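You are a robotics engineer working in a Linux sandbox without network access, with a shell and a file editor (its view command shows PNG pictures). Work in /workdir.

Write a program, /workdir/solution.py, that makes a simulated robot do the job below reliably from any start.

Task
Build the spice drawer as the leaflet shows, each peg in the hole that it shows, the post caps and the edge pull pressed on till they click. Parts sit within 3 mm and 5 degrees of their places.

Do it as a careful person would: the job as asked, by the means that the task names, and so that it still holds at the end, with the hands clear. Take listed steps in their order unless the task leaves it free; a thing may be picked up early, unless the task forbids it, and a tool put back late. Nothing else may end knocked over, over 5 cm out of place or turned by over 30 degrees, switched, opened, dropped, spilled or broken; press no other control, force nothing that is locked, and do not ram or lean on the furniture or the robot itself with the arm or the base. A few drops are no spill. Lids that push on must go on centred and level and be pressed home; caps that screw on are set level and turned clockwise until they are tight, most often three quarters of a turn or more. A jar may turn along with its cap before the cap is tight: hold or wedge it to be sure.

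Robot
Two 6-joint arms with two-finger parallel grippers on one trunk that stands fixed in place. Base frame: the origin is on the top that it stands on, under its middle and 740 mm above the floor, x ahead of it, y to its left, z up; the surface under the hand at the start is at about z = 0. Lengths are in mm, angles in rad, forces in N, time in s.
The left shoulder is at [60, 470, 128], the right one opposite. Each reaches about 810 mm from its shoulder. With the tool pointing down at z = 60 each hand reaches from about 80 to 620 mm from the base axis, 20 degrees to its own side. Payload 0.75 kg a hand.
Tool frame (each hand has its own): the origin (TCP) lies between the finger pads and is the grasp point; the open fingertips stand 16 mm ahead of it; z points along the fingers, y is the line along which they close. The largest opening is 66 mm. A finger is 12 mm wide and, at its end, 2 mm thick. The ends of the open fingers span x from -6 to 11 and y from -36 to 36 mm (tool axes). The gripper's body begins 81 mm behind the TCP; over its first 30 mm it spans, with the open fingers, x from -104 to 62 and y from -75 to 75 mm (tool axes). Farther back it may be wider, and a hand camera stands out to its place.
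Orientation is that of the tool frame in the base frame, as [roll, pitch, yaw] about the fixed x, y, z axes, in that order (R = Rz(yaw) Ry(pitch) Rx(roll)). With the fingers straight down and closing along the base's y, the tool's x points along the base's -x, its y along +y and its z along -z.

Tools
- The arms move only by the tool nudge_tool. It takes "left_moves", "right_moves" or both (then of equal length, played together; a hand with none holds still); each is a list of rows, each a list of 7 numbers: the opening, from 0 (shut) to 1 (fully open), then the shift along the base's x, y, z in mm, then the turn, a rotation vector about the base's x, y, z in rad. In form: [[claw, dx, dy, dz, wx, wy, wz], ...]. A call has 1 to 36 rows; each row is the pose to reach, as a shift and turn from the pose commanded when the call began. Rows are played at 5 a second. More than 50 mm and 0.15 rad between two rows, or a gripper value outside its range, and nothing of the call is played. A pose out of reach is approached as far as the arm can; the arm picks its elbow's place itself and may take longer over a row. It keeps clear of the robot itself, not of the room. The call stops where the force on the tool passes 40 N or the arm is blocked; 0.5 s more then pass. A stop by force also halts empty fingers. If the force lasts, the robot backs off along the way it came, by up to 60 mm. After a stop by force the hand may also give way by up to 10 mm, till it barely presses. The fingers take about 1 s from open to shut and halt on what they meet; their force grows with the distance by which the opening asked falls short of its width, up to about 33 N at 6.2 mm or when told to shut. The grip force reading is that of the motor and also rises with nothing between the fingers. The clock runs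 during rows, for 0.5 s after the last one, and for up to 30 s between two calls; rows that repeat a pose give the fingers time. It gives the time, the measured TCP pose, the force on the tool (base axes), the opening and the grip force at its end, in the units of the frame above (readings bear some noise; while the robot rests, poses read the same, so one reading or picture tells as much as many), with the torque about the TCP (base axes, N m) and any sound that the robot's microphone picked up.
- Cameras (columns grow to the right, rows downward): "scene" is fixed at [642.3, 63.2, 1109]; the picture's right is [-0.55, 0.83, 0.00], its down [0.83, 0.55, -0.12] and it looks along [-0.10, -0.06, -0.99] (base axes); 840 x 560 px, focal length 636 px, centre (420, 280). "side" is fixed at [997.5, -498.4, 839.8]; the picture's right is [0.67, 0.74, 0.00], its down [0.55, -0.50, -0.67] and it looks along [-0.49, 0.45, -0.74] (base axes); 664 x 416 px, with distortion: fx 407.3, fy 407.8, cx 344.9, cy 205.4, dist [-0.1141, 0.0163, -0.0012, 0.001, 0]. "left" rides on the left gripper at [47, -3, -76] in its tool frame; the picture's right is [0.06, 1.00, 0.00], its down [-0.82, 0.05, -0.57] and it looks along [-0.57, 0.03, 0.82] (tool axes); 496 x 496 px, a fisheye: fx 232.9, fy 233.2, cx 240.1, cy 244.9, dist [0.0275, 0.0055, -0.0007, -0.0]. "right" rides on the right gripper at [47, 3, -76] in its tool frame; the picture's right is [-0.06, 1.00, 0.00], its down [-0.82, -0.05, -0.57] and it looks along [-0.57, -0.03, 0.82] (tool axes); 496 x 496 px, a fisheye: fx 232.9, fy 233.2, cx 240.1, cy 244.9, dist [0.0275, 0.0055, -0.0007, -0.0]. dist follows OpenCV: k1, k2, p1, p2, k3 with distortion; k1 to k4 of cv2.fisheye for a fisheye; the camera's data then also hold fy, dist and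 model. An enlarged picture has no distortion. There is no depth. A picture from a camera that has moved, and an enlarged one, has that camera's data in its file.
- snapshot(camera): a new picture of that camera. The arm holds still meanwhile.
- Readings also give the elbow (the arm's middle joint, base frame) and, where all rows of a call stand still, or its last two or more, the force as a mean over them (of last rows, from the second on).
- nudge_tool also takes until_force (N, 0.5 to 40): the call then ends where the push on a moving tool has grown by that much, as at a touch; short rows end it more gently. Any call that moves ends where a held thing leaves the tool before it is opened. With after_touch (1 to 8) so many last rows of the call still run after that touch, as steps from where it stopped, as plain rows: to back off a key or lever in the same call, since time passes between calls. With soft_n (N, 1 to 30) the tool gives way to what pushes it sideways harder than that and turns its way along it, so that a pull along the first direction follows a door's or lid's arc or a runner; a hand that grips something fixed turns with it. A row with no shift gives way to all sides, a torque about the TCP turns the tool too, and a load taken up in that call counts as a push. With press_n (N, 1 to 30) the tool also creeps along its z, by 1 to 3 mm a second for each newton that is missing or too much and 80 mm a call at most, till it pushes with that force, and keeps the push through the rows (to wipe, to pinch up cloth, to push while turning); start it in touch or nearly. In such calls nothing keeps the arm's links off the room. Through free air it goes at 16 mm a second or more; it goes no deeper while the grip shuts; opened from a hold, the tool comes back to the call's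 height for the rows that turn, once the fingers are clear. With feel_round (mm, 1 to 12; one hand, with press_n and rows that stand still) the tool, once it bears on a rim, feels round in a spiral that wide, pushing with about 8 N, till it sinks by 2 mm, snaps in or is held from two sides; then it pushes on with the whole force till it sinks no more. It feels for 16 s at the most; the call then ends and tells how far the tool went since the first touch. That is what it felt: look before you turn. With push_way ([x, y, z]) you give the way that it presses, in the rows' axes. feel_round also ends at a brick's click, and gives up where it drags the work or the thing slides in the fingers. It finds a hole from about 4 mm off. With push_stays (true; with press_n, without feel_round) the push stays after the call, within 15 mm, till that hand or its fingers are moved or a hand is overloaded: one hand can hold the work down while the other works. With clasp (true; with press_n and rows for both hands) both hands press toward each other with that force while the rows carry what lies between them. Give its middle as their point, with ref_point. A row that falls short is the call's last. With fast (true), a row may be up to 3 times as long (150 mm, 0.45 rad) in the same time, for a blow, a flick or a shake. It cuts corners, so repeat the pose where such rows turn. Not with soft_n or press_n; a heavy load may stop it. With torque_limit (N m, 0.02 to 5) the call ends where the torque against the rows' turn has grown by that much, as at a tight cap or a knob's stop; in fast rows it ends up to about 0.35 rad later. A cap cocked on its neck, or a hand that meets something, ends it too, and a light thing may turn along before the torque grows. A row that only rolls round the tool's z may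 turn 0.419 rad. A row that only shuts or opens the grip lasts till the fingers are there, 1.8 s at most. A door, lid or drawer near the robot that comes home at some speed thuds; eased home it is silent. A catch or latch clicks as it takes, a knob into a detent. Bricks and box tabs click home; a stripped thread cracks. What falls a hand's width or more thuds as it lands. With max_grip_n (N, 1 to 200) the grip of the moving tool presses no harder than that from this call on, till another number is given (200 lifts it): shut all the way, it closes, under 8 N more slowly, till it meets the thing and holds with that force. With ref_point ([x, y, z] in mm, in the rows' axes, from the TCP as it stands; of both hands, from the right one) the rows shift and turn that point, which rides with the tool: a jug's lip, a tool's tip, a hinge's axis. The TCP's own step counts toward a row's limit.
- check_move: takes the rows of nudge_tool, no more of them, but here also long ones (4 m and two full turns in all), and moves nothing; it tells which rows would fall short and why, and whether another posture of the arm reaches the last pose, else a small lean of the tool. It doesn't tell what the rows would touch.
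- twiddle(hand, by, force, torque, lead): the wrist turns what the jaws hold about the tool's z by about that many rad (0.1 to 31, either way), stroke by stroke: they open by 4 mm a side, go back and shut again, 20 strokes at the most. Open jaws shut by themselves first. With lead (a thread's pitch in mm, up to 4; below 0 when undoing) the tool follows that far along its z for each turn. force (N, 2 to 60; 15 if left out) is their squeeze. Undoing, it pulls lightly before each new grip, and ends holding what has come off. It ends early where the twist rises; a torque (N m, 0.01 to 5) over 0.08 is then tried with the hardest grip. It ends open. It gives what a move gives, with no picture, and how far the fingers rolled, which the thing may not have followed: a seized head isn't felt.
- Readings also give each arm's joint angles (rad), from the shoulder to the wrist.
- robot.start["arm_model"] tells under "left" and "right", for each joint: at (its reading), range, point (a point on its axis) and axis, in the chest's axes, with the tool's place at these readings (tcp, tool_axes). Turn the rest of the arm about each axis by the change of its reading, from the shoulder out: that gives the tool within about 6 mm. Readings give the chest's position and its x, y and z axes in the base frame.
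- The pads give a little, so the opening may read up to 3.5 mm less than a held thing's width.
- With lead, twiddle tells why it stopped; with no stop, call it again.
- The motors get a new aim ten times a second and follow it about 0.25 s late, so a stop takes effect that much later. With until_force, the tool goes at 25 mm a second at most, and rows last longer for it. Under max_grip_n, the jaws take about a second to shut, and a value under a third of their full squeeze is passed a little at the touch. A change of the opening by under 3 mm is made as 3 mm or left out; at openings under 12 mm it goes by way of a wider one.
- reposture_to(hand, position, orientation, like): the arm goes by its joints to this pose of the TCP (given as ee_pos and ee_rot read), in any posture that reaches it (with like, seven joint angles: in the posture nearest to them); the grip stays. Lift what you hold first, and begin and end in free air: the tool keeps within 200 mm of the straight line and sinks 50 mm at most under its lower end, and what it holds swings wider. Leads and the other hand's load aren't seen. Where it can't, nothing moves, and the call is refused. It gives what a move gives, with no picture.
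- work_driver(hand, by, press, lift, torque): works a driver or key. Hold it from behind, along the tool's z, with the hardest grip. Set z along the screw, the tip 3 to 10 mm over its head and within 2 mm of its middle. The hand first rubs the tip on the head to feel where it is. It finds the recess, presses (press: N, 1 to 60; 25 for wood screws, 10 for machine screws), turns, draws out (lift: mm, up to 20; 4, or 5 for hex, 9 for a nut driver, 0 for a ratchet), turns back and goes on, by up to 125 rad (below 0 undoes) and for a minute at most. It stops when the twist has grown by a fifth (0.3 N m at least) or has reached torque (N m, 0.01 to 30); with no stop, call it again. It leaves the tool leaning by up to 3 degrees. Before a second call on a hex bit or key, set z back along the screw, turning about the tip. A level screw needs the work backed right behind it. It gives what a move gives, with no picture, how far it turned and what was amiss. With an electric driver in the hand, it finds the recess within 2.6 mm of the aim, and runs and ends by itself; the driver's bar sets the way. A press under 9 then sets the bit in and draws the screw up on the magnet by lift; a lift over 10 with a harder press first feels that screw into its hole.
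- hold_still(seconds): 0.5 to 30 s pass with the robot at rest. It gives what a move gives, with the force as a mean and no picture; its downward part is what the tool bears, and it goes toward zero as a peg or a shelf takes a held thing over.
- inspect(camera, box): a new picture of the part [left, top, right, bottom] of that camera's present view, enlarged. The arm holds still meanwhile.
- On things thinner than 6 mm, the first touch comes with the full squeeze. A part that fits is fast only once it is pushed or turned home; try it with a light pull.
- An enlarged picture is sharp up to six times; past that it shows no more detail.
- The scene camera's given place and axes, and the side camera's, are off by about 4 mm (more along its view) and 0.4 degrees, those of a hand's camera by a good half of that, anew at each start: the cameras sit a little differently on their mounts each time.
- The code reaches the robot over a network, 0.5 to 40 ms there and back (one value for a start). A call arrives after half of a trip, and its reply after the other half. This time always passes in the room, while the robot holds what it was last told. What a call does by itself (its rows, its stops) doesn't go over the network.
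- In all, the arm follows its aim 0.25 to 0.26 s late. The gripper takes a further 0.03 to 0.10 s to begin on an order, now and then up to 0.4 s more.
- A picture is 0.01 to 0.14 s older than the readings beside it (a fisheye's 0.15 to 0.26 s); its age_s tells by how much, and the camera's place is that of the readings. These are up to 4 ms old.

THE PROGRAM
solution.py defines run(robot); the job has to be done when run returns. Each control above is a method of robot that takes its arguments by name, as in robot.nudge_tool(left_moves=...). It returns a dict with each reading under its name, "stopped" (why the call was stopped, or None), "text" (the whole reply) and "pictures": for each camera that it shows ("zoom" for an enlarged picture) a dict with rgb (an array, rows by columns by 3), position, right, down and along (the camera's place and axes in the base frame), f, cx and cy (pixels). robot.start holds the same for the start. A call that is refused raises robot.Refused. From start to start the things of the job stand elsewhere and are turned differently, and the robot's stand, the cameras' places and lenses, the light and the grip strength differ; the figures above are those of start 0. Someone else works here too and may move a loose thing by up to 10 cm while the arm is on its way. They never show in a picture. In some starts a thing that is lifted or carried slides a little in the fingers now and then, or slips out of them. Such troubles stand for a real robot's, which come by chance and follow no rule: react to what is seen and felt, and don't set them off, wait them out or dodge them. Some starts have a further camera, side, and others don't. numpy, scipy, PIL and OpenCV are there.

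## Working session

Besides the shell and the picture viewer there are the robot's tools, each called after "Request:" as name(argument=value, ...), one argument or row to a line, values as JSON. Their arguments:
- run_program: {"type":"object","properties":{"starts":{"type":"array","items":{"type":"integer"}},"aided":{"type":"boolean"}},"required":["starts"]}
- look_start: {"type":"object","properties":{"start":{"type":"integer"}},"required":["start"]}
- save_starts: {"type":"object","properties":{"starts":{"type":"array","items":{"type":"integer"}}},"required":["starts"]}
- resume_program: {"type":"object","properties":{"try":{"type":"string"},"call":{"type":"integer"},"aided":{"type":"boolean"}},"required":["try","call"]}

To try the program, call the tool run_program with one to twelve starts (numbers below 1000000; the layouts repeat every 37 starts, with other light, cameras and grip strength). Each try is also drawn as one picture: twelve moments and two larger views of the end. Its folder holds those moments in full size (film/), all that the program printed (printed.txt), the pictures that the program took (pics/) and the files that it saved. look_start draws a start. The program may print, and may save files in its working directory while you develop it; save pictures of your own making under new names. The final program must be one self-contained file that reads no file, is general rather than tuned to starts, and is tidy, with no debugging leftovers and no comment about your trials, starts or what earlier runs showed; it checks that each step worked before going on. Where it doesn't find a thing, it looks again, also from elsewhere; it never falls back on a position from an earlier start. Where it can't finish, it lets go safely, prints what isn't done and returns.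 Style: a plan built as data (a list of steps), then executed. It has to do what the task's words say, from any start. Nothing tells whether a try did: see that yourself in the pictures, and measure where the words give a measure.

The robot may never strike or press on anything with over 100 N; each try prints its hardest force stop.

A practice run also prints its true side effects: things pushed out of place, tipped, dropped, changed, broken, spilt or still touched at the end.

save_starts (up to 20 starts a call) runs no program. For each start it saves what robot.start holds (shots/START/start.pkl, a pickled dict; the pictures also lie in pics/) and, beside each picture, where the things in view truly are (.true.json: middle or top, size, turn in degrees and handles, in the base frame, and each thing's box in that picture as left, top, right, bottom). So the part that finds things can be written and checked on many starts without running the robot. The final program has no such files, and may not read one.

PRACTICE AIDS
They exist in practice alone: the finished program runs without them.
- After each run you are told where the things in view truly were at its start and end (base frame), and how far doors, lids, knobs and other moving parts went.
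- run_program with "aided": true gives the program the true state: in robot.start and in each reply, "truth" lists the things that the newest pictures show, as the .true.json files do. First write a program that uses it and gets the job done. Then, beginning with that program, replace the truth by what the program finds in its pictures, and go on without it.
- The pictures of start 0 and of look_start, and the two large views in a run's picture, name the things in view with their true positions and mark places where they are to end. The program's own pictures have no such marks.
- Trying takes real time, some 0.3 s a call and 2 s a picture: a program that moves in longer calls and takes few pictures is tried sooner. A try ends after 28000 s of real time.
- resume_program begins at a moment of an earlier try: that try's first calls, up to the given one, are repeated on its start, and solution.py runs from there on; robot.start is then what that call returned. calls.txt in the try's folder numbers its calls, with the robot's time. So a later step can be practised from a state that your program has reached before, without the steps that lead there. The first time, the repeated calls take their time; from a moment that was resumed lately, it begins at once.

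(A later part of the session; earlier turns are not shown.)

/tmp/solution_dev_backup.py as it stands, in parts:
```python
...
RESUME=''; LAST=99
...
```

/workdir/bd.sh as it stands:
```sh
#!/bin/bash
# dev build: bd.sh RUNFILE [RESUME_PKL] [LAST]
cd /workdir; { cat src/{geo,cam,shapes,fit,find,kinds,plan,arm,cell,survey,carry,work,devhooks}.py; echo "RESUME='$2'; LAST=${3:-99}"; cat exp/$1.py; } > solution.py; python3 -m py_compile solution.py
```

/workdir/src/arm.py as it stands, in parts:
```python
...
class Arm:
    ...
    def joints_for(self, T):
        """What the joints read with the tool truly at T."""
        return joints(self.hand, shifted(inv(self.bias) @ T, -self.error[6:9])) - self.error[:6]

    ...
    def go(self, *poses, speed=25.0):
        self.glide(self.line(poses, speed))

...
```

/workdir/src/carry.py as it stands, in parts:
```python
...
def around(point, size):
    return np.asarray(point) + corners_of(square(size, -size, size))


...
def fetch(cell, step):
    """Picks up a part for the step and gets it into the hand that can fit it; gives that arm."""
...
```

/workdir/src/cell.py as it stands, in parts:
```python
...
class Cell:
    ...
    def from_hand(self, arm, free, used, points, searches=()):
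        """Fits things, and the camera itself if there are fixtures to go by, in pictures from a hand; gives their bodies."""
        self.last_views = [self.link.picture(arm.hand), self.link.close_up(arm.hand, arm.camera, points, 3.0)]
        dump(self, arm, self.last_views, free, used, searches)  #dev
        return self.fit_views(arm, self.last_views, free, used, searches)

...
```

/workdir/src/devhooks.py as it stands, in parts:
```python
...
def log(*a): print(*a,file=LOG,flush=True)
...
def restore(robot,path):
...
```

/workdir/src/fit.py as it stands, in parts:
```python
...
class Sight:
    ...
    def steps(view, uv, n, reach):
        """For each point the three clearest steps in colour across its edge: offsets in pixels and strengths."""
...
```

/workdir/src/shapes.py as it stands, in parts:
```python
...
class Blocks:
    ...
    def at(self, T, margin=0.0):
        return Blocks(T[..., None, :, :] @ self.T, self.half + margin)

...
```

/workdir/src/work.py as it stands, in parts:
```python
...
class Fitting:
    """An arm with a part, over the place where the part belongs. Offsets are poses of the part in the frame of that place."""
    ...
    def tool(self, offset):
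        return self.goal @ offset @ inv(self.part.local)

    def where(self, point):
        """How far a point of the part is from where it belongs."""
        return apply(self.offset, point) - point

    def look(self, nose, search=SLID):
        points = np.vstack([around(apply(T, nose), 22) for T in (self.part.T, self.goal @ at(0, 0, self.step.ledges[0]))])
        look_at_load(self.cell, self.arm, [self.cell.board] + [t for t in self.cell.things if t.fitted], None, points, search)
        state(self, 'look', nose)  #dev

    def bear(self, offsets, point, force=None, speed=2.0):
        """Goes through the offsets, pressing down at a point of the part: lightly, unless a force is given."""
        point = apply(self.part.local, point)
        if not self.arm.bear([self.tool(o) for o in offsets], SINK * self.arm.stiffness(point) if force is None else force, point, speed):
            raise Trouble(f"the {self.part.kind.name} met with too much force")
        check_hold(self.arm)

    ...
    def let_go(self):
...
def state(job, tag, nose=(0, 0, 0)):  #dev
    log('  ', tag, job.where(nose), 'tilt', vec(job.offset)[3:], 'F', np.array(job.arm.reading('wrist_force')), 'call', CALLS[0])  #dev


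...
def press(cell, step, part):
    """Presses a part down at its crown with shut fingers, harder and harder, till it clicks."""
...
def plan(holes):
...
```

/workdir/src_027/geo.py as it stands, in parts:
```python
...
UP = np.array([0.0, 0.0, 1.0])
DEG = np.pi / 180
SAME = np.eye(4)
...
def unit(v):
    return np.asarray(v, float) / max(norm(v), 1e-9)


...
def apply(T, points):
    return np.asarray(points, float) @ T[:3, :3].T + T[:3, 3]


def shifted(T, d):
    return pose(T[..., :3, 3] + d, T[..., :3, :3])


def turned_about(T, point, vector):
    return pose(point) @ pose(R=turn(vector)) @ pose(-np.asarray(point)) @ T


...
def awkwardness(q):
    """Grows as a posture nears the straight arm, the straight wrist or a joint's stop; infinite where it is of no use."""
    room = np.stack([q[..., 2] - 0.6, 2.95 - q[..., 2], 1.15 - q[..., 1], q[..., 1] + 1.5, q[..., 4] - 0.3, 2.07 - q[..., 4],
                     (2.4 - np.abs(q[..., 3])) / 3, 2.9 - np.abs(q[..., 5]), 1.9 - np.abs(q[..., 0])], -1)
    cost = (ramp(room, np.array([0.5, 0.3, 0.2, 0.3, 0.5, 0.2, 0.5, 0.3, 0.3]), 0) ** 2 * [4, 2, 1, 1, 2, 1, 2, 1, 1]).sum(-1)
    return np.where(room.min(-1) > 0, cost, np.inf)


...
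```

```bash
cd /workdir && cat src/survey.py src/find.py
```

```text
# ---------------------------------------------------------------- taking stock

LEAFLET_LEAN = rot_y(-29.5 * DEG)
IN_RACK = [(BACK_KIND, at(-100, 0, 0, -90)), (RIBBED_KIND, at(-50, 0, 0, -90)), (PLAIN_KIND, at(0, 0, 0, 90)), (LONG_KIND, at(50, 0, 0, 90)),
           (SHORT_KIND, at(100, -75, 0, 90)), (SHORT_KIND, at(100, 75, 0, 90)), (FRONT_KIND, at(-150, 0, 0, 90))]
ON_TRAY = ([(CAP_KIND, at(40, y, 8.1)) for y in TRAY_ROW] + [(POST_KIND, at(-100, y)) for y in TRAY_ROW]
           + [(PULL_KIND, at(105, 0, 17.2))] + [(PEG_KIND, at(-30, y)) for y in TRAY_ROW])
RESTS = {PEG_KIND: [at(0, 0, 12)],
         FRONT_KIND: [SAME, at(0, 0, 8) @ rot_x(np.pi / 2)]}
ON_A_TOP = (8, 8, 0.3, 0.1, 0.1, 3)


def clear_the_view(cell):
    """Lifts each arm from the shoulder and swings it to its own side."""
    for arm in cell.arms.values():
        q = arm.read_joints()
        reach = norm(arm.T[:2, 3] - SHOULDER[arm.hand][:2])
        arm.swing(q - [0, max(0.02, (350 - arm.T[2, 3]) / reach), 0, 0, 0, 0], PARKED[arm.hand])
        arm.renew_aim()


def find_board(cell):
    """Finds the drawer bottom, and sets the scene camera's pose right by it."""
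    view = cell.link.picture("scene")
    board = Body(BOTTOM, spot_board(view, cell.scene)[0], (20, 20, 0.01, 0.01, 0.01, 5))
    Sight([view], Body(None, cell.scene), [board]).refine((5, 3))
    camera = Body(None, cell.scene, (4, 4, 8, 0.4, 0.4, 0.4))
    if Sight([cell.link.close_up("scene", cell.scene, apply(board.T, BOTTOM.corners))], camera, [board]).refine((12, 6, 3, 2)) < SEEN:
        raise Trouble("the drawer bottom wasn't found")
    cell.scene, cell.board, cell.wood = camera.T, cell.add(BOTTOM_KIND, board.T), wood_tint(view, camera.T, board.T)
    return view


def unexplained(cell, view, colour):
    """How much each pixel looks like the colour, leaving out the known parts and the leaflet."""
    known = np.zeros((view.height, view.width), np.uint8)
    for thing in cell.things:
        if thing.kind.colour:
            paint(known, view, cell.scene, thing.kind.shape, thing.T)
    return likeness(view.tint - cell.wood, colour) * (1 - cv2.dilate(known, np.ones((3, 3))))


def best_fit(cell, shape, poses, sigma, pivot=SAME):
    """Of rough poses of a shape, the one that fits a close-up best, as a body."""
    bodies = []
    for T in poses:
        view = cell.link.close_up("scene", cell.scene, apply(T, shape.corners), 4.0)
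        sight, _ = cell.sight([view], Body(None, cell.scene), {})
        bodies.append(Body(shape, T, sigma, pivot=pivot if pivot is not None else inv(T) @ pose(apply(T, shape.middle))))
        sight.bodies.append(bodies[-1])
        sight.best_of(bodies[-1], sight.search(bodies[-1], offset_grid((9, 1), (9, 1), 0, 0, 0, (4, 1)), view, bodies[-1:], slack=3))
        shown('fit', sight, {None: bodies[-1]}, [None])  #dev
    return max(bodies, key=lambda body: body.score, default=Body(shape, SAME))


def read_leaflet(cell, view):
    """Finds the leaflet and gives the holes that it shows for the pegs."""
    rough = spot(view, cell.scene, unexplained(cell, view, "grey"), LEAFLET, turned([LEAFLET_LEAN], range(-15, 16, 3)), 2)
    sheet = best_fit(cell, LEAFLET, [T for _, T in rough], (15, 15, 0.5, 0.2, 1, 3), inv(LEAFLET_LEAN))
    cell.add(LEAFLET_KIND, sheet.T)
    drawing = apply(sheet.T, [(0, y, z) for y in (70, 185) for z in (0, 100)])
    holes = read_drawing(cell.link.close_up("scene", cell.scene, drawing), cell.scene, sheet.T)
    if holes is None:
        raise Trouble("the leaflet couldn't be read")
    return holes


def find_holder(cell, view, kind, top, places, marks):
    """Finds the rack or the tray by the first few parts on it, and then checks each of its places for a part."""
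    group = Group([(k.shape, T) for k, T in places[:marks]])
    rough = spot(view, cell.scene, unexplained(cell, view, places[0][0].colour), group, turned([at(0, 0, top)], range(-24, 25, 3)), 3)
    body = best_fit(cell, Group([(group, SAME), (kind.shape, SAME)]), [T for score, T in rough if score > 0.7 * rough[0][0]], ON_A_TOP, None)
    if body.score < SEEN:
        raise Trouble(f"the {kind.name} wasn't found")
    holder = cell.add(kind, body.T)
    parts = [cell.add(k, body.T @ T) for k, T in places]
    bodies = cell.from_above({part: (1, 1, 0.2, 0.3, 0.3, 1) for part in parts}, [holder])
    for part in parts:
        if bodies[part].score > SEEN:
            part.put(bodies[part].T)
        else:
            cell.things.remove(part)


def turn_about_if_wrong(cell, part, views, camera, arm=None):
    """Turns a ribbed panel end for end in the mind if the pictures clearly show its ribs so; says whether they did."""
    ribs = Shape([b for b in part.kind.shape.boxes if b[1, 2] == RIB_HEIGHT])
    middle = apply(part.T, part.kind.shape.middle * (1, 0, 1))
    ways, evidence = [part.T, turned_about(part.T, middle, np.pi * max(part.T[:3, 1:3].T, key=lambda axis: abs(axis[2])))], []
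    for T in ways:
        part.put(T)
        sight, _ = cell.sight(views, Body(None, camera), {}, arm=arm)
        sight.bodies.append(Body(ribs, T, (0.5, 0.5, 0.5, 0.1, 0.1, 0.1)))
        sight.refine((5, 3))
        evidence.append((sight.bodies[-1].score - 0.3) * sight.bodies[-1].count)
    log('  ribs', part.kind.name, np.array(evidence))  #dev
    wrong = evidence[1] > evidence[0] + 10
    part.put(ways[int(wrong)])
    return wrong


def hunt(cell, view, kind):
    """Looks all over the table for one more part of a kind, in each way that it can rest; gives it, or None."""
    stances = turned(RESTS[kind], range(0, 180, 4) if kind is not PEG_KIND else [0])
    rough = spot(view, cell.scene, unexplained(cell, view, kind.colour), kind.shape, stances, 4)
    poses = [T for score, T in rough if score > max(0.15, 0.7 * rough[0][0])]
    body = best_fit(cell, kind.shape, poses, (8, 8, 1, 3, 3, 4), None)
    if body.score < SEEN:
        return None
    ray = apply(body.T, kind.shape.middle) - cell.scene[:3, 3]
    part = cell.add(kind, shifted(body.T, -ray / ray[2] * apply(body.T, kind.shape.corners)[:, 2].min()))
    if kind in RIBBED_KINDS:
        turn_about_if_wrong(cell, part, [cell.link.close_up("scene", cell.scene, [apply(part.T, kind.shape.middle)], 5.0)], cell.scene)
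    return part


def calibrate(cell, arm):
    """Has a hand look at its own fingers and at the drawer bottom from a few sides, to learn where it truly is."""
    side = SIDE[arm.hand]
    for offset, heading, pitch in [((10, 110, 190), -0.6, 0.45), ((-30, 60, 140), -1.4, 0.6), ((40, 110, 120), -0.3, 0.8), ((20, 60, 110), -0.9, 0.75)]:
        T = tool_pose(cell.board.T[:3, 3] + np.multiply(offset, (1, side, 1)), side * heading, pitch)
        while joints(arm.hand, T)[2] < 0.95:
            T = shifted(T, (-5, 5 * side, 0))
        cell.travel(arm, T)
        view = cell.link.picture(arm.hand)
        if not arm.sightings:
            mount, fingers = Body(None, arm.mount, (2.3, 2.3, 2.3, 0.1, 0.1, 0.1)), Body(OPEN_FINGERS, SAME)
            sight = Sight([view], mount, [fingers])
            if sight.best_of(mount, sight.search(mount, offset_grid((6, 0.7), (6, 0.7), (6, 1.5), 0, 0, 0), view, [fingers], slack=1), (4, 3, 2)) > 0.7:
                log('mount', as_vector(inv(arm.mount) @ mount.T), fingers.score)  #dev
                arm.mount = mount.T
        camera = Body(None, arm.camera, (15, 15, 15, 4, 4, 4))
        sight, bodies = cell.sight([view], camera, {}, [t for t in cell.things if t.kind in (BOTTOM_KIND, TRAY_KIND, PEG_KIND)], arm)
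        seen = [b for b in bodies.values() if b.used]
        grid = offset_grid(0, 0, (8, 8), (4, 0.7), (4, 0.7), (3, 1)) if arm.sightings else offset_grid(0, 0, (15, 15), (11, 1), (11, 1), (8, 2))
        share = sight.best_of(camera, sight.search(camera, grid, view, seen, slack=3, keep=3 if arm.sightings else 8) + [camera.T], (12, 8, 4, 2))
        shown('cal', sight, bodies, [])  #dev
        if share > 0.5:
            before = arm.camera  #dev
            arm.learn(camera.T, camera.spread)
            log('  cal %.2f' % share, vec(inv(before) @ camera.T), vec(inv(arm.camera) @ camera.T))  #dev
    if len(arm.sightings) < 2:
        raise Trouble(f"the {arm.hand} hand couldn't make out the drawer bottom")
    cell.park(arm)


def take_stock(cell):
    """Finds everything on the table and calibrates the arms; gives the holes for the pegs."""
    clear_the_view(cell)
    view = find_board(cell)
    holes = read_leaflet(cell, view)
    find_holder(cell, view, RACK_KIND, RACK_TOP, IN_RACK, 3)
    find_holder(cell, view, TRAY_KIND, TRAY_TOP, ON_TRAY, 8)
    for kind, count in ((FRONT_KIND, 1), (PEG_KIND, 4)):
        for _ in range(count - sum(t.kind is kind for t in cell.things)):
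            hunt(cell, view, kind)
    for arm in cell.arms.values():
        calibrate(cell, arm)
    return holes


# ---------------------------------------------------------------- finding things in a whole picture

def likeness(tint, colour):
    """How much each pixel, with its tint taken against that of the drawer bottom, looks like a colour."""
    red, blue, light = tint[..., 0], tint[..., 1], tint[..., 2]
    shade = np.minimum(light, 0)
    if colour == "green":
        return ramp(-red, 0.3, 0.5)
    if colour == "oak":
        return ramp(red + 0.09 * shade, 0.02, 0.07) * ramp(light, -1.3, -0.9)
    if colour in ("yellow", "brass"):
        return ramp(0.13 * shade - blue, *((0.08, 0.16) if colour == "yellow" else (0.25, 0.4)))
    plain = ramp(blue - red, 0.15, 0.3) * ramp(red, -0.4, -0.3)
    return plain if colour == "black" else plain * ramp(light, -1.3, -0.9)


def wood_tint(view, camera, board):
    P = [(x, y, 0) for x in range(-90, 91, 10) for y in range(-110, 111, 10)]
    uv = view.project(apply(inv(camera) @ board, P))
    return np.median(sample(view.tint, uv[view.inside(uv)]), 0)


def paint(canvas, view, camera, shape, T, origin=(0, 0), value=1):
    for hull in shape.hulls:
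        X = apply(inv(camera) @ T, hull)
        if X[:, 2].min() > 1:
            uv = np.clip(view.project(X) - origin, -2e4, 2e4)
            cv2.fillConvexPoly(canvas, np.round(cv2.convexHull(uv.astype(np.float32)) * 16).astype(np.int32), value, shift=4)
    return canvas


def spot(view, camera, like, shape, stances, keep=6, step=110.0, level=lambda place: 0.0):
    """The poses, best first, at which the shape's silhouette covers what looks like it and its surroundings don't."""
    margin = max(view.width, view.height)
    like = np.pad(like.astype(np.float32) - 0.3, margin)
    found, back = [], inv(camera)
    for seed in [np.array([x, y, 0.0]) for x in np.arange(150, 760, step) for y in np.arange(-605, 610, step)]:
        X = apply(back, seed + apply(stances[0], shape.middle) * UP)
        if X[2] < 40 or not view.inside(view.project(X), -20):
            continue
        scale = view.f / np.linalg.norm(X)
        reach, rim = int(0.65 * step * scale) + 2, int(4 * scale) + 2
        for stance in stances:
            T = shifted(stance, seed - apply(stance, shape.middle) * [1, 1, 0])
            uv = view.project(apply(back @ T, shape.corners))
            low, high = np.floor(uv.min(0)).astype(int) - rim - 1, np.ceil(uv.max(0)).astype(int) + rim + 2
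            a, b = low - reach + margin, high + reach + margin
            if a.min() < 0 or b[0] > like.shape[1] or b[1] > like.shape[0]:
                continue
            window = like[a[1]:b[1], a[0]:b[0]]
            inner = paint(np.zeros((high - low)[::-1], np.uint8), view, camera, shape, T, low)
            if (window > 0.2).sum() < 0.25 * inner.sum():
                continue
            outer = cv2.dilate(inner, np.ones((2 * rim + 1,) * 2, np.uint8)) - inner
            match = cv2.matchTemplate(window, (inner / max(inner.sum(), 1) - outer / max(outer.sum(), 1)).astype(np.float32), cv2.TM_CCORR)
            _, score, _, peak = cv2.minMaxLoc(match)
            middle = apply(T, shape.middle)
            pixel = view.project(apply(back, middle)) + peak - reach
            floor = level(view.on_level(camera, pixel, middle[2]))
            found.append((score, shifted(T, view.on_level(camera, pixel, middle[2] + floor) - middle)))
    chosen = []
    for score, T in sorted(found, key=lambda f: -f[0]):
        if all(np.abs(apply(T, shape.corners) - apply(other, shape.corners)).max() > 25 for _, other in chosen):
            chosen.append((score, T))
            if len(chosen) == keep:
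                break
    return chosen


def turned(rests, degrees):
    return [rot_z(a * DEG) @ rest for rest in rests for a in degrees]


def spot_board(view, camera):
    """The rough pose of the drawer bottom, from its pattern of holes, and how well that pattern shows."""
    xs, ys = np.arange(50, 900, 2.0), np.arange(-600, 600, 2.0)
    plan, seen = plan_view(view, camera, SAME, xs, ys, BOARD_TOP)
    grey = np.log(plan.sum(2, dtype=np.float32) + 60)
    darker = cv2.morphologyEx(grey, cv2.MORPH_BLACKHAT, cv2.getStructuringElement(cv2.MORPH_ELLIPSE, (11, 11)))
    spots = np.clip(cv2.GaussianBlur(darker, (0, 0), 1.0), 0, 0.35) * seen
    between = [(x + 22, y) for x, y in HOLES] + [(x, y - 17) for x, y in HOLES]
    marks = [(x, y, 1.0) for x, y in HOLES] + [(x, y, 1.5) for x, y in SOCKETS] + [(x, y, -0.6) for x, y in between]
    best, m = (-1.0, None), 90
    for yaw in np.arange(-60, 61, 1.5) * DEG:
        score = np.zeros((len(xs) - 2 * m, len(ys) - 2 * m), np.float32)
        for x, y, weight in marks:
            i, j = np.round(rot_z(yaw)[:2, :2] @ [x, y] / 2).astype(int) + m
            score += weight * spots[i:i + score.shape[0], j:j + score.shape[1]]
        i, j = np.unravel_index(score.argmax(), score.shape)
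        if score[i, j] > best[0]:
            best = score[i, j], at(xs[i + m], ys[j + m], BOARD_TOP, yaw / DEG)
    return best[1], best[0] / (18 * 0.35)


def read_drawing(view, camera, leaflet):
    """The holes in which the leaflet's view from above shows pegs, or None if it can't be made out."""
    step, scale = 0.3, 0.264
    sheet = leaflet @ rot_y(np.pi / 2)
    downs, acrosses = np.arange(-120, 20, step), np.arange(40, 220, step)
    flat = np.log(plan_view(view, camera, sheet, downs, acrosses)[0].astype(np.float32) + 4)
    light = cv2.blur(flat.mean(2), (13, 13))
    offsets = np.round(np.array(SOCKETS) * scale / step).astype(int)
    m = np.abs(offsets).max() + 10
    darkest = np.max([light[m + i:i - m, m + j:j - m] for i, j in offsets], 0)
    middle = np.array(np.unravel_index(darkest.argmin(), darkest.shape)) + m
    caps = []
    for i, j in middle + offsets:
        near = cv2.blur(flat.mean(2), (19, 19))[i - 9:i + 10, j - 9:j + 10]
        caps.append(np.array(np.unravel_index(near.argmin(), near.shape)) + [i - 9, j - 9])
    warp = cv2.getPerspectiveTransform(np.float32(SOCKETS), np.float32(caps))
    cells = cv2.perspectiveTransform(np.float32([HOLES]), warp)[0]
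    green = sample(cv2.GaussianBlur(flat[..., 1] - flat[..., 0], (0, 0), 2.5), cells[:, ::-1])
    order = np.argsort(-green)
    if green[order[3]] - green[order[4]] < 0.15:
        return None
    return [HOLES[i] for i in sorted(order[:4])]
```

View /workdir/start0/pics/000_scene.png

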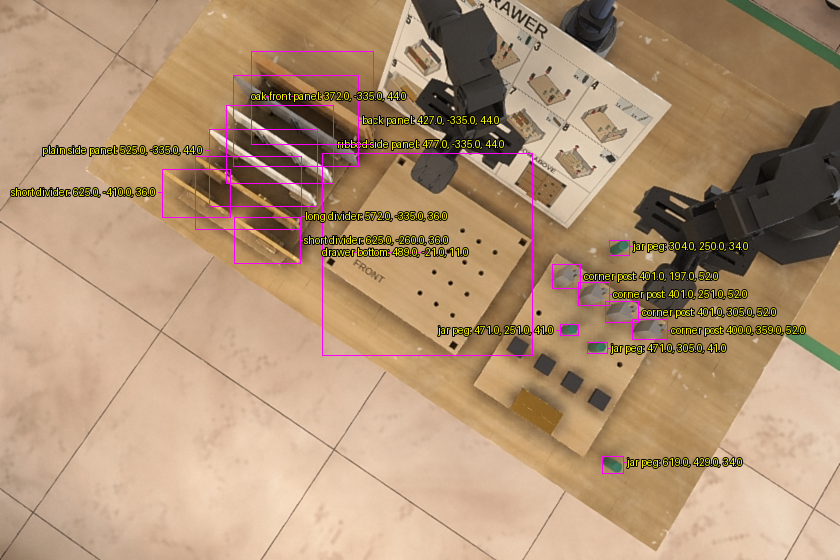

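```bash
cd /workdir && grep -n "checkpoint\|STEP" runs/030_start41/log.txt; tail -32 runs/030_start41/log.txt; echo; grep -n "checkpoint\|STEP" runs/024_start0/log.txt | tail; cat src/fit.py
```

```text
36:== checkpoint 00 call 40 robot time 78.1 real 80 cpu 21
58:== checkpoint 01 call 73 robot time 147.2 real 142 cpu 26
59:STEP 1 post [-108.  128.]
72:== checkpoint 02 call 100 robot time 198.5 real 191 cpu 28
73:STEP 2 post [108. 128.]
87:== checkpoint 03 call 126 robot time 248.2 real 241 cpu 35
88:STEP 3 post [ 108. -128.]
105:== checkpoint 04 call 169 robot time 315.2 real 313 cpu 41
106:STEP 4 cap [-108.  128.]
   rub [ 0.   0.  13.3] tilt [ 0.3 -0.1  0. ] F [0.1 0.8 4. ] call 160
   rub [-0.3 -1.2  7.5] tilt [-0.4  0.2 -0.1] F [3.7 1.2 1.3] call 161
   home [-0.3 -1.1  0.3] tilt [0.1 0.4 0.2] F [ 1.4 -0.1 10.6] call 162
  #42 hand right drawer 0.87/320 post 0.91/205 [-0.2  1.3 -1.2 -0.6  0.1 -0.3] err[ 3.4  9.1 -1.1] cam [ 0.3  0.4  0.5  0.2 -0.1  0. ]
  #43 above drawer 0.80/712 [-0.1 -0.   0.   0.   0.  -0. ] err[3.2 7.7 3.6]
== checkpoint 04 call 169 robot time 315.2 real 313 cpu 41
STEP 4 cap [-108.  128.]
 route 3.8 [553.7 310.3  27.1] [('l', array([ 4.4, -0. , 11.8]), 'h-0 p0.26 r0')]
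  #44 hand left drawer 0.93/45 cap 0.83/259 [-0.4 -0.   0.1 -0.1 -0.  -0.2] cam [ 1.   1.   0.4  0.  -0.1 -0. ]
  #45 hand left drawer 0.90/17 cap 0.82/262 [ 0.1  0.1  0.1 -0.1 -0.  -0. ] cam [-0.6  0.4  0.6 -0.  -0.1 -0.1]
  closed l 27.6 off [ 1.6  1.4 -0.6 -0.4  0.2 -0. ] F 33.0
   miss l [-1.4 -0.3  3.9] [-3. -8. -0.  2.  4. -5.]
  #46 hand left drawer 0.88/444 cap 0.70/392 [ 0.8 -0.1  1.1  0.1  1.7 -0.3] cam [-0.2  0.3  0.9  0.1 -0.  -0. ]
   look [ 1.5 -0.3 21.1] tilt [ 0.3  1.8 -0.2] F [-0.2  0.   0.8] call 184
   near [ 0.2  1.2 11.4] tilt [0.1 0.2 0.1] F [ 3.5 -3.3 -0.1] call 185
   rub [-0.9  0.8  8.5] tilt [-0.1 -0.1  0.3] F [ 2.7 -1.1  4.4] call 186
   rub [-2.2 -1.9  8.6] tilt [-0.2  0.1 -0.4] F [ 1.8 -1.8  5.9] call 187
   rub [-1.5 -2.3  8.5] tilt [-0.1  0.3 -0.3] F [ 2.1 -2.1  3.3] call 188
   rub [-1.4 -4.3  9.6] tilt [-0.2  0.4 -0.4] F [ 1.3 -1.4  3.1] call 189
   rub [-0.7 -1.   8.3] tilt [ 0.2  0.2 -0. ] F [ 2.8 -2.6  3. ] call 190
   rub [-0.4 -0.6  7.8] tilt [ 0.   0.  -0.1] F [ 1.9 -1.3  1.8] call 192
Traceback (most recent call last):
  File "solution.py", line 2079, in run
    step.how(job); job.let_go()
    ~~~~~~~~^^^^^
  File "solution.py", line 1843, in push_in
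    job.rub(nose, at(0, 0, ledge), [[at(radius * p.real, radius * p.imag) for p in ring] + [SAME] for radius in (1.5, 3, 4.5, 6, 8)])
    ~~~~~~~^^^^^^^^^^^^^^^^^^^^^^^^^^^^^^^^^^^^^^^^^^^^^^^^^^^^^^^^^^^^^^^^^^^^^^^^^^^^^^^^^^^^^^^^^^^^^^^^^^^^^^^^^^^^^^^^^^^^^^^^^^
  File "solution.py", line 1819, in rub
    raise Trouble(f"the {self.part.kind.name} didn't find its way in")
<run_path>.Trouble: the cap didn't find its way in


26:STEP 11 oak front panel [108.   0.]
48:== checkpoint 12 call 422 robot time 707.5 real 762 cpu 13
49:STEP 12 back panel [-108.    0.]
70:== checkpoint 13 call 456 robot time 756.8 real 839 cpu 20
71:STEP 13 long divider [-2.5  0. ]
105:== checkpoint 14 call 517 robot time 838.1 real 979 cpu 29
106:STEP 14 short divider [-35. -64.]
137:== checkpoint 15 call 563 robot time 901.4 real 1109 cpu 38
138:STEP 15 short divider [ 35. -64.]
171:== checkpoint 16 call 611 robot time 967.0 real 1249 cpu 47


# ---------------------------------------------------------------- fitting shapes to pictures

class Body:
    """A shape at a pose. sigma, if given, frees the pose in a fit: its spread along and about the axes of pivot."""

    def __init__(self, shape, T, sigma=None, used=True, pivot=SAME, riding=False):
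        self.shape, self.T, self.used, self.pivot, self.riding = shape, squared_up(T), used, squared_up(pivot), riding
        self.sigma = None if sigma is None else np.r_[sigma[:3], np.array(sigma[3:]) * DEG]
        self.score, self.count, self.spread = 0.0, 0, None

    def moved(self, d):
        return squared_up(self.T @ self.pivot @ small_pose(d) @ inv(self.pivot))

    def offset(self, start):
        return as_vector(inv(start @ self.pivot) @ self.T @ self.pivot)


class Sight:
    """Pictures from one camera pose and the bodies in them. A riding body's pose is in the camera's frame."""

    def __init__(self, views, camera, bodies):
        self.views, self.camera, self.bodies = views, camera, bodies

    def in_camera(self, body):
        return body.T if body.riding else inv(self.camera.T) @ body.T

    def outline(self, body, view, spacing=4.0):
        """The body's edge points that this view should show, and their directions, in the body's frame."""
        C = self.in_camera(body)
        edges = body.shape.edges(inv(C)[:3, 3])
        X, D = apply(C, edges.points), edges.directions
        uv = view.project(X)
        along = np.linalg.norm(view.project(X + 0.5 * D @ C[:3, :3].T) - uv, axis=1) * 2
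        keep = view.inside(uv, 4) & (X[:, 2] > 10) & (along * np.linalg.norm(X, axis=1) > 0.15 * view.f)
        keep &= (np.arange(len(X)) * 0.618034) % 1 < along * edges.spacing / spacing
        P, D, X = (edges.points + edges.inset)[keep], D[keep], X[keep]
        seen = np.ones(len(P), bool)
        for other in self.bodies:
            B = inv(self.in_camera(other))
            if seen.any():
                seen[seen] = ~other.shape.hides(B[:3, 3], apply(B, X[seen]))
        return P[seen], D[seen]

    def normals(self, body, view, P, D):
        C = self.in_camera(body)
        X = apply(C, P)
        uv = view.project(X)
        t = view.project(X + 0.2 * D @ C[:3, :3].T) - uv
        t /= np.maximum(np.linalg.norm(t, axis=1, keepdims=True), 1e-9)
        return X, uv, np.c_[-t[:, 1], t[:, 0]]

    @staticmethod
    def steps(view, uv, n, reach):
        """For each point the three clearest steps in colour across its edge: offsets in pixels and strengths."""
        s = np.arange(-reach - 2, reach + 2.1, 0.5 if reach < 5 else 1.0)
        t = np.c_[n[:, 1], -n[:, 0]]
        spots = uv[:, None, None] + s[None, :, None, None] * n[:, None, None] + np.array([-2, 0, 2])[None, None, :, None] * t[:, None, None]
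        profile = sample(view.smooth(0.9), spots).mean(2)
        k = int(round(1 / (s[1] - s[0])))
        g = np.linalg.norm(profile[:, 2 * k:] - profile[:, :-2 * k], axis=2)
        a, b, c = g[:, :-2], g[:, 1:-1], g[:, 2:]
        peak = np.where((b > a) & (b >= c), b, 0)
        place = s[k + 1:-k - 1] + (s[1] - s[0]) * 0.5 * (a - c) / np.minimum(a - 2 * b + c, -1e-9) * (peak > 0)
        best = np.argsort(-peak, 1)[:, :3]
        return np.take_along_axis(place, best, 1), np.take_along_axis(peak, best, 1)

    def refine(self, reaches=(10, 6, 3, 2), starts=None):
        """Moves the free poses till the edges lie on the steps in the pictures; gives the share that does."""
        free = [b for b in [self.camera] + self.bodies if b.sigma is not None]
        starts = starts or [b.T.copy() for b in free]
        slot = {id(b): slice(6 * i, 6 * i + 6) for i, b in enumerate(free)}
        used = [b for b in self.bodies if b.used]
        prior = np.concatenate([1 / b.sigma ** 2 for b in free]) if free else np.zeros(0)
        H = np.diag(prior)
        for reach in reaches:
            matches = []
            for body in used:
                for view in self.views:
                    P, D = self.outline(body, view)
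                    if len(P):
                        _, uv, n = self.normals(body, view, P, D)
                        matches.append((body, view, P, uv, n) + self.steps(view, uv, n, reach))
            for width in (0.6 * reach, 0.45 * reach, 0.35 * reach) if free else ():
                H = np.diag(prior)
                g = -prior * np.concatenate([b.offset(s) for b, s in zip(free, starts)])
                for body, view, P, uv, n, place, strength in matches:
                    C = self.in_camera(body)
                    X = apply(C, P)
                    now = view.project(X)
                    miss = place - ((now - uv) * n).sum(1)[:, None]
                    like = np.clip((strength - FAINT) / (CLEAR - FAINT), 0, 1) * (1 + np.minimum(strength, 0.3)) / (1 + (miss / width) ** 2) ** 2
                    pick = like.argmax(1)[:, None]
                    w, r = np.take_along_axis(like, pick, 1)[:, 0], np.take_along_axis(miss, pick, 1)[:, 0]
                    G = np.stack([((view.project(X + 0.05 * e) - now) * n).sum(1) / 0.05 for e in np.eye(3)], 1)
                    w /= (PIXEL_NOISE ** 2 + (SHAPE_NOISE * norm(G)) ** 2) * (3 + len(P) / INDEPENDENT_EDGES)
                    J = np.zeros((len(P), len(prior)))
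                    if id(body) in slot:
                        A = G @ (C @ body.pivot)[:3, :3]
                        J[:, slot[id(body)]] = np.c_[A, np.cross(apply(inv(body.pivot), P), A)]
                    if id(self.camera) in slot and not body.riding:
                        J[:, slot[id(self.camera)]] = -np.c_[G, np.cross(X, G)]
                    H += (J.T * w) @ J
                    g += (J.T * w) @ r
                step = np.linalg.solve(H, g)
                for b in free:
                    b.T = b.moved(step[slot[id(b)]])
        covariance = np.linalg.inv(H) if free else None
        for b in free:
            b.spread = covariance[slot[id(b)], slot[id(b)]]
        return self.rate()

    def rate(self):
        """Gives each body the share of its edge points that lie on a step, and returns that share over all."""
        good = total = 0
        for body in [b for b in self.bodies if b.used]:
            hits = np.zeros(0)
            for view in self.views:
                P, D = self.outline(body, view)
                if len(P):
                    place, strength = self.steps(view, *self.normals(body, view, P, D)[1:], 3)
                    hits = np.r_[hits, (np.clip((strength - FAINT) / (CLEAR - FAINT), 0, 1) * np.exp(-(place / 1.5) ** 2)).max(1)]
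            body.score, body.count = (hits.mean() if len(hits) else 0.0), len(hits)
            good, total = good + hits.sum(), total + len(hits)
        return good / max(total, 1)

    def search(self, mover, offsets, view, bodies, slack=2, keep=3, apart=1.0):
        """The few poses of mover, out of many offsets from its pose, at which the bodies' edges lie best on the picture's."""
        X, bins = [], []
        for body in bodies:
            P, D = self.outline(body, view, 6.0)
            x, _, n = self.normals(body, view, P, D)
            X.append(x)
            bins.append(np.round(np.arctan2(n[:, 1], n[:, 0]) / (np.pi / 8)).astype(int) % 8)
        X, bins = np.vstack(X), np.concatenate(bins)
        if len(X) < 8:
            return []
        some = np.linspace(0, len(X) - 1, min(len(X), 260)).astype(int)
        X, bins, maps = X[some], bins[some], edge_maps(view, slack)
        R, t = Rotation.from_rotvec(offsets[:, 3:]).as_matrix(), offsets[:, :3]
        F = mover.pivot if mover is self.camera else self.in_camera(mover) @ mover.pivot
        Y = apply(inv(F), X)
        score = np.zeros(len(offsets))
        for i in range(0, len(offsets), 1500):
            r, d = R[i:i + 1500], t[i:i + 1500, None]
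            Z = (Y - d) @ r if mover is self.camera else Y @ r.transpose(0, 2, 1) + d
            uv = np.round(view.project(apply(F, Z))).astype(int)
            value = maps[bins, np.clip(uv[..., 1], 0, view.height - 1), np.clip(uv[..., 0], 0, view.width - 1)]
            score[i:i + 1500] = np.where(view.inside(uv), value, 0.15).mean(1)
        scale = np.maximum(np.abs(offsets).max(0), 1e-9)
        score *= 1 - 0.08 * ((offsets / scale) ** 2).max(1)
        found, centre = [], view.project(X[::10])
        for i in np.argsort(-score)[:300]:
            Z = (Y[::10] - t[i]) @ R[i] if mover is self.camera else Y[::10] @ R[i].T + t[i]
            flow = view.project(apply(F, Z)) - centre
            if all(np.abs(flow - other).max() > apart * (3 * slack + 2) for _, other in found):
                found.append((mover.moved(offsets[i]), flow))
                if len(found) == keep:
                    break
        return [T for T, _ in found]

    def best_of(self, mover, poses, reaches=(8, 4, 2)):
        """Refines from each of the poses for mover and keeps the likeliest outcome; gives its share of edges on steps."""
        free = [b for b in [self.camera] + self.bodies if b.sigma is not None]
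        starts, best = [b.T.copy() for b in free], None
        for T in poses or [mover.T]:
            for b, s in zip(free, starts):
                b.T = s.copy()
            mover.T = T.copy()
            merit = self.refine(reaches, starts) - 0.02 * sum(np.log1p((b.offset(s) / b.sigma) ** 2).sum() for b, s in zip(free, starts))
            if best is None or merit > best[0]:
                best = merit, [(b.T, b.spread) for b in free]
        for b, (T, spread) in zip(free, best[1]):
            b.T, b.spread = T, spread
        return self.rate()

    def only(self, mover, bodies, poses):
        """As best_of, but freeing the mover alone and going by these bodies alone; its own pose is tried too."""
        everything = [self.camera] + self.bodies
        before = [(b.sigma, b.used) for b in everything]
        for b in everything:
            b.sigma, b.used = b.sigma if b is mover else None, b in bodies
        share = self.best_of(mover, poses + [mover.T], (6, 3, 2))
        for b, state in zip(everything, before):
            b.sigma, b.used = state
        return share


FAINT, CLEAR, PIXEL_NOISE, SHAPE_NOISE, INDEPENDENT_EDGES = 0.02, 0.07, 0.5, 0.12, 10


def edge_maps(view, slack):
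    """For eight directions, how clear an edge facing that way is within slack pixels of each pixel."""
    key = ("edges", slack)
    if key not in view.cache:
        image = view.smooth(1.1)
        gx, gy = cv2.Sobel(image, cv2.CV_32F, 1, 0, ksize=1), cv2.Sobel(image, cv2.CV_32F, 0, 1, ksize=1)
        xx, xy, yy = (gx * gx).sum(2), (gx * gy).sum(2), (gy * gy).sum(2)
        disc = cv2.getStructuringElement(cv2.MORPH_ELLIPSE, (2 * slack + 1, 2 * slack + 1))
        maps = []
        for a in np.arange(8) * np.pi / 8:
            c, s = np.float32(np.cos(a)), np.float32(np.sin(a))
            across = np.sqrt(np.maximum(c * c * xx + 2 * c * s * xy + s * s * yy, 0))
            along = np.sqrt(np.maximum(s * s * xx - 2 * c * s * xy + c * c * yy, 0))
            clear = np.clip((across - 2 * along - FAINT) / (1.5 * CLEAR), 0, 1)
            maps.append(cv2.GaussianBlur(cv2.dilate(clear, disc), (0, 0), 0.4 * slack + 0.3))
        view.cache[key] = np.array(maps)
    return view.cache[key]


def offset_grid(*axes):
    """All offsets on a grid; each axis is 0 or (reach, step), in mm for the first three and degrees for the rest."""
    ticks = [np.zeros(1) if a == 0 else np.arange(-np.ceil(a[0] / a[1]), np.ceil(a[0] / a[1]) + 0.5) * a[1] for a in axes]
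    return np.stack(np.meshgrid(*ticks), -1).reshape(-1, 6) * [1, 1, 1, DEG, DEG, DEG]
```

```bash
cd /workdir && cat > exp/c1.py <<'EOF'

def cap_on(job):
    arm, ledge = job.arm, job.step.ledges[0]
    nose = np.array([0, 0, -ledge])
    arm.go(job.tool(at(0, 0, ledge + 14)), speed=8)
    job.look(nose)
    def tilted(d, aside, height, degrees):
        return shifted(turned_about(SAME, nose, np.cross(UP, d) * degrees * DEG), d * aside + UP * height)
    ds=[unit((x,y,0)) for x in (-1,1) for y in (-1,1)]
    ds.sort(key=lambda d: awkwardness(arm.joints_for(job.tool(tilted(d,0,ledge,9)))))
    for d in ds:
        log('corner',d)
        arm.go(job.tool(tilted(d,5,ledge+7,9)), speed=3); state(job,'near',nose)
        job.bear([tilted(d,5,ledge,9)],nose); state(job,'down',nose)
        job.look(nose)
        job.bear([tilted(d,-5,ledge,9)],nose); state(job,'pull',nose)
        job.look(nose)
        job.bear([tilted(d,-3,ledge,0)],nose); state(job,'level',nose)
        job.bear([tilted(d,0,ledge-3,0)],nose); state(job,'back',nose)
        job.look(nose)
        if job.where(nose)[2]<ledge-2.5: break
    for force in (4,8,12,16,20,24):
        ok=arm.bear([job.tool(at(*job.where(nose)[:2]))],force,apply(job.part.local,nose))
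        state(job,'force %d %s'%(force,ok),nose)
        if 'click' in arm.said or not ok: break
    job.look(nose)

def run(robot):
    try:
        cell,extra=restore(robot,RESUME); steps=plan(extra['holes']); step=steps[15]
        arm=fetch(cell,step); job=Fitting(cell,arm,step)
        cap_on(job); job.let_go()
        cell.from_hand(arm,{job.part:(2,2,3,2,2,3)},[cell.board]+[t for t in cell.things if t.fitted],around(apply(arm.T,(0,0,45)),40))
        press(cell,step,job.part)
    except Exception: log(traceback.format_exc())
EOF
./bd.sh c1 /workdir/runs/030_start41/cp_04.pkl
```

```text
(no output)
```

Request:
resume_program(
  try="030_start41",
  call=169,
)

```text
start 41: the program ran to its end; ended at 428 s after 89 calls; force stops 0; side effects: none; picture: runs/031_start41/film.png
truly, at the start (base frame, mm): drawer bottom middle [530.0, -11.0, 11.0], turned 82.0 degrees; corner post middle [410.0, 194.0, 52.0], turned 90.0 degrees; corner post middle [410.0, 248.0, 52.0], turned 90.0 degrees; corner post middle [410.0, 302.0, 52.0], turned 90.0 degrees; corner post middle [410.0, 356.0, 52.0], turned 90.0 degrees; jar peg middle [671.0, 181.0, 34.0], turned -162.0 degrees; jar peg middle [480.0, 248.0, 41.0], turned 90.0 degrees; jar peg middle [480.0, 302.0, 41.0], turned 90.0 degrees; jar peg middle [549.0, 436.0, 34.0], turned -15.0 degrees; short divider middle [625.0, -410.0, 36.0], turned 90.0 degrees; short divider middle [625.0, -260.0, 36.0], turned 90.0 degrees; long divider middle [572.0, -335.0, 36.0], turned 90.0 degrees; plain side panel middle [525.0, -335.0, 44.0], turned 90.0 degrees; ribbed side panel middle [477.0, -335.0, 44.0], turned 90.0 degrees; back panel middle [427.0, -335.0, 44.0], turned 90.0 degrees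; oak front panel middle [289.0, -324.0, 41.0], turned 161.0 degrees
truly, at the end (base frame, mm): drawer bottom middle [504.0, -12.0, 11.0], turned 66.0 degrees; corner post middle [459.0, 148.0, 55.0], turned -114.0 degrees; corner post middle [410.0, 248.0, 52.0], turned 90.0 degrees; corner post middle [550.0, -174.0, 55.0], turned 66.0 degrees; corner post middle [656.0, 60.0, 55.0], turned 156.0 degrees; jar peg middle [671.0, 181.0, 34.0], turned -162.0 degrees; jar peg middle [480.0, 248.0, 41.0], turned 90.0 degrees; jar peg middle [480.0, 302.0, 41.0], turned 90.0 degrees; jar peg middle [549.0, 436.0, 34.0], turned -15.0 degrees; short divider middle [625.0, -410.0, 36.0], turned 90.0 degrees; short divider middle [625.0, -260.0, 36.0], turned 90.0 degrees; long divider middle [572.0, -335.0, 36.0], turned 90.0 degrees; plain side panel middle [525.0, -335.0, 44.0], turned 90.0 degrees; ribbed side panel middle [477.0, -335.0, 44.0], turned 90.0 degrees; back panel middle [427.0, -335.0, 44.0], turned 90.0 degrees; oak front panel middle [289.0, -324.0, 41.0], turned 161.0 degrees
```

```bash
cd /workdir && cat runs/031_start41/log.txt; ls runs/031_start41/seen
```

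```text
 route 3.8 [553.7 310.3  27.1] [('l', array([ 4.4,  0. , 11.8]), 'h0 p0.26 r0')]
  #1 hand left drawer 0.93/49 cap 0.81/259 [-0.3  0.   0.  -0.1 -0.  -0.1] cam [ 0.4  0.6  0.6 -0.  -0.2 -0.1]
  #2 hand left drawer 0.90/16 cap 0.82/262 [-0.  -0.1  0.1 -0.1 -0.  -0.2] cam [-0.1  0.4  0.3  0.1 -0.1  0.2]
  closed l 27.6 off [ 2.8  0.3 -0.4 -0.   0.4  0.1] F 33.1
  #3 hand left drawer 0.88/445 cap 0.66/402 [ 0.1 -0.   0.1  0.1 -1.  -0.2] cam [ 0.2  0.4  1.   0.1  0.  -0. ]
   look [ 1.7  0.1 20.6] tilt [ 0.2 -0.9 -0.1] F [1.  0.4 1.9] call 184
corner [-0.7 -0.7  0. ]
   near [-3.4 -2.9 16.3] tilt [ 6.4 -6.6  0.1] F [ 2.6 -3.2  0. ] call 185
   down [-4.2 -3.3  7.5] tilt [ 6.4 -6.3  0.2] F [ 0.5 -0.5  6.2] call 186
  #4 hand left drawer 0.90/397 cap 0.79/383 [ 0.7 -0.3 -0.5  0.   0.5 -0.2] cam [ 0.2  0.6 -0.3  0.2 -0.   0.1]
   look [-3.8 -3.4  7.4] tilt [ 6.4 -5.6  0. ] F [ 0.5 -0.5  6.2] call 188
   pull [ 2.1 -0.8  8.2] tilt [ 6.4 -6.3 -0.4] F [-3.5  1.5  5.9] call 189
  #5 hand left drawer 0.90/394 cap 0.79/381 [ 0.2 -0.  -0.2 -0.1 -0.2 -0.1] cam [ 1.  -0.4  0.4 -0.1 -0.3 -0.2]
   look [ 2.6 -0.3  7.6] tilt [ 6.  -6.6 -0.7] F [-3.5  1.5  5.9] call 191
   level [0.9 0.7 7.7] tilt [ 0.3 -0.1 -0.2] F [-4.9  2.8  4.1] call 192
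   back [-0.8 -0.5  7.7] tilt [ 0.4 -0.1 -0.1] F [ 0.6 -0.6  7.5] call 193
  #6 hand left drawer 0.92/427 cap 0.76/402 [-0.1  0.   0.1 -0.1  0.2 -0.1] cam [-1.7  0.8  0.   0.2  0.3  0.2]
   look [-0.7 -1.5  8.2] tilt [ 0.7  0.4 -0.1] F [ 0.6 -0.6  7.5] call 195
corner [-0.7  0.7  0. ]
   near [-3.8  3.1 14.6] tilt [-6.4 -6.4 -0.2] F [ 2.9 -3.5  0. ] call 196
   down [-4.5  4.5  7.1] tilt [-6.3 -6.2 -0. ] F [-1.4  1.   7.2] call 197
  #7 hand left drawer 0.88/498 cap 0.78/401 [ 0.  -0.   0.  -0.1 -0.3 -0.1] cam [-0.1  0.1 -0.3 -0.1  0.1 -0. ]
   look [-4.5  4.5  7.4] tilt [-6.3 -6.5 -0. ] F [-1.4  1.   7.2] call 199
   pull [ 2.1 -0.5  8.5] tilt [-6.  -6.4  0.2] F [-5.5  5.2  6. ] call 200
  #8 hand left drawer 0.87/436 cap 0.78/397 [ 0.1 -0.  -0.1 -0.1 -0.1  0. ] cam [ 2.3  0.1  0.2  0.  -0.5 -0.1]
   look [2.3 0.7 8.2] tilt [-6.5 -6.5 -0.1] F [-5.5  5.2  6. ] call 202
   level [ 1.8 -0.9  8.9] tilt [ 0.1 -0.2  0.1] F [-3.2  3.9  4.5] call 203
   back [0.5 0.5 8.6] tilt [-0.1 -0.2  0.1] F [ 1.2 -2.6  5. ] call 204
  #9 hand left drawer 0.89/425 cap 0.76/402 [-0.1 -0.   0.1 -0.1  0.4 -0.1] cam [ 0.5  0.2  0.1  0.  -0.1 -0.1]
   look [0.4 0.7 8.8] tilt [-0.3  0.2 -0.1] F [ 1.2 -2.6  5. ] call 206
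corner [ 0.7 -0.7  0. ]
   near [ 3.5 -2.7 13.6] tilt [6.4 6.4 0.2] F [-3.5  3.8 -0.7] call 207
   down [ 2.6 -3.5  7.1] tilt [6.8 6.4 0.1] F [-0.2  1.7  6.6] call 208
  #10 hand left drawer 0.90/352 cap 0.77/389 [-0.  -0.   0.  -0.1  0.2 -0. ] cam [-0.   0.1 -0.2  0.  -0.  -0.3]
   look [ 2.4 -3.7  7.3] tilt [6.5 6.6 0.3] F [-0.2  1.7  6.6] call 210
   pull [-2.3  1.6  8.3] tilt [6.3 6.1 0. ] F [ 2.6 -3.9  3.7] call 211
  #11 hand left drawer 0.89/348 cap 0.77/392 [-0.  -0.   0.  -0.1  0.  -0. ] cam [-2.  -0.4 -0.4  0.   0.5  0.2]
   look [-2.8  0.5  8.3] tilt [6.7 6.2 0.2] F [ 2.6 -3.9  3.7] call 213
   level [-3.2  0.9  8.6] tilt [-0.1  0.3 -0.1] F [ 3.5 -2.9  3. ] call 214
   back [-0.8 -0.5  8.3] tilt [-0.1 -0.2 -0.1] F [-3.9  3.3  7. ] call 215
  #12 hand left drawer 0.91/421 cap 0.77/402 [-0.   0.   0.  -0.1  0.2 -0.1] cam [ 1.3 -0.1  0.4 -0.1 -0.3  0. ]
   look [-0.6  0.3  8.1] tilt [-0.3 -0.1 -0.4] F [-3.9  3.3  7. ] call 217
corner [0.7 0.7 0. ]
   near [ 3.3  3.4 14.8] tilt [-6.3  6.3  0. ] F [-3.8  3.3 -0.3] call 218
   down [2.8 3.9 7.5] tilt [-6.3  6.4  0.1] F [-0.1  0.1  6.5] call 219
  #13 hand left drawer 0.85/493 cap 0.74/389 [-0.2 -0.1  0.3 -0.1  0.5  0.1] cam [-1.  -1.7  0.2 -0.4  0.2  0.1]
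   look [2.1 3.  7.1] tilt [-6.3  6.6  0.2] F [-0.1  0.1  6.5] call 221
   pull [-3.6 -1.   7.9] tilt [-6.3  6.3  0.1] F [ 3.8 -2.8  4.1] call 222
  #14 hand left drawer 0.90/466 cap 0.75/425 [-0.4  0.4  0.7 -0.   0.7  0. ] cam [ 1.1  0.9  0.2  0.2 -0.2 -0.1]
   look [-3.7  0.1  8.8] tilt [-6.6  7.1  0. ] F [ 3.8 -2.8  4.1] call 224
   level [-1.5  1.1  8.5] tilt [0.1 0.2 0.5] F [ 3.5 -2.5  2.4] call 225
   back [1.1 2.7 8.3] tilt [ 0.  -0.3  0.2] F [-1.2  1.7  9.3] call 226
  #15 hand left drawer 0.86/423 cap 0.74/409 [-0.3  0.1  0.4 -0.   1.2 -0.1] cam [ 1.5 -0.4 -0.2 -0.1 -0.3 -0.4]
   look [0.2 3.5 8.8] tilt [-0.6  0.8  0.1] F [-1.2  1.7  9.3] call 228
   force 4 True [1.2 4.1 8.3] tilt [-0.5 -0.6  0.5] F [ 0.4 -0.6  9. ] call 229
   force 8 True [1.4 4.1 7.9] tilt [-0.3 -0.3  0.4] F [-2.2  0.9 10.4] call 230
   force 12 True [1.5 4.3 7.9] tilt [-0.3 -0.3  0.4] F [-1.9  1.5 16.4] call 231
   force 16 True [1.7 4.6 7.8] tilt [-0.4 -0.5  0.4] F [-0.2 -0.3 19.8] call 232
   force 20 True [1.9 4.7 7.7] tilt [-0.4 -0.5  0.2] F [-0.6  0.  22.2] call 233
   force 24 True [1.7 5.  7.6] tilt [-0.2 -0.4  0.1] F [-0.4  0.6 26.2] call 234
  #16 hand left drawer 0.91/430 cap 0.74/382 [ 0.3 -0.6  0.2 -0.3  2.5  0.5] cam [-2.   0.7  0.   0.1  0.5  0.4]
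   look [1.8 3.2 8.6] tilt [-0.   2.2  0.8] F [-0.4  0.6 26.2] call 236
  #17 hand left drawer 0.86/466 cap 0.15/219 [ 0.4 -0.6  0.   0.1  0.4 -0.4] cam [ 0.   0.4 -0.2  0.1  0.   0.1]
 press left 0.032685258936961475 0.020000000000000004
  #18 hand left drawer 0.84/337 cap 0.46/339 [ 0.9 -0.1  0.1 -0.6 -0.2  0. ] cam [0.1 1.4 0.8 0.2 0.  0.1]
   press 5 True [-0.4  1.1 -2.7] [ 0.7 -1.  10.5] False
   press 10 True [-1.9  1.1 -3.3] [-0.2 -0.5 14.6] False
   press 15 True [-1.9  1.1 -3.3] [ 0.4  0.3 18. ] False
   press 20 True [-1.9  1.2 -3.3] [ 0.1 -0.3 23. ] False
   press 25 True [-1.9  1.3 -3.3] [ 0.4  0.  25.6] False
   press 30 True [-2.   1.2 -3.3] [ 1.5 -1.2 32.6] False
   press 35 True [-2.1  1.3 -3.2] [-0.9  1.  31.6] False
  #19 hand left drawer 0.83/314 cap 0.45/314 [ 0.5 -0.1  0.4 -0.4  0.4 -0.3] cam [-0.2  1.3 -0.5  0.3  0.2  0. ]
001.jpg
001.pkl
002.jpg
002.pkl
003.jpg
003.pkl
004.jpg
004.pkl
005.jpg
005.pkl
006.jpg
006.pkl
007.jpg
007.pkl
008.jpg
008.pkl
009.jpg
009.pkl
010.jpg
010.pkl
011.jpg
011.pkl
012.jpg
012.pkl
013.jpg
013.pkl
014.jpg
014.pkl
015.jpg
015.pkl
016.jpg
016.pkl
017.jpg
017.pkl
018.jpg
018.pkl
019.jpg
019.pkl
```

```bash
cd /workdir && ./py - <<'EOF'
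import cv2,numpy as np
ims=[cv2.imread('runs/031_start41/seen/%03d.jpg'%i) for i in (4,5,6,16,17,19)]
print([i.shape for i in ims])
ims=[i[:,-640:] for i in ims]
h=min(i.shape[0] for i in ims)
cv2.imwrite('v/a.jpg',np.vstack([np.hstack([i[:h] for i in ims[:3]]),np.hstack([i[:h] for i in ims[3:]])]))
EOF
```

```text
[(645, 1290, 3), (645, 1290, 3), (645, 1290, 3), (645, 1290, 3), (645, 1290, 3), (645, 1290, 3)]
```

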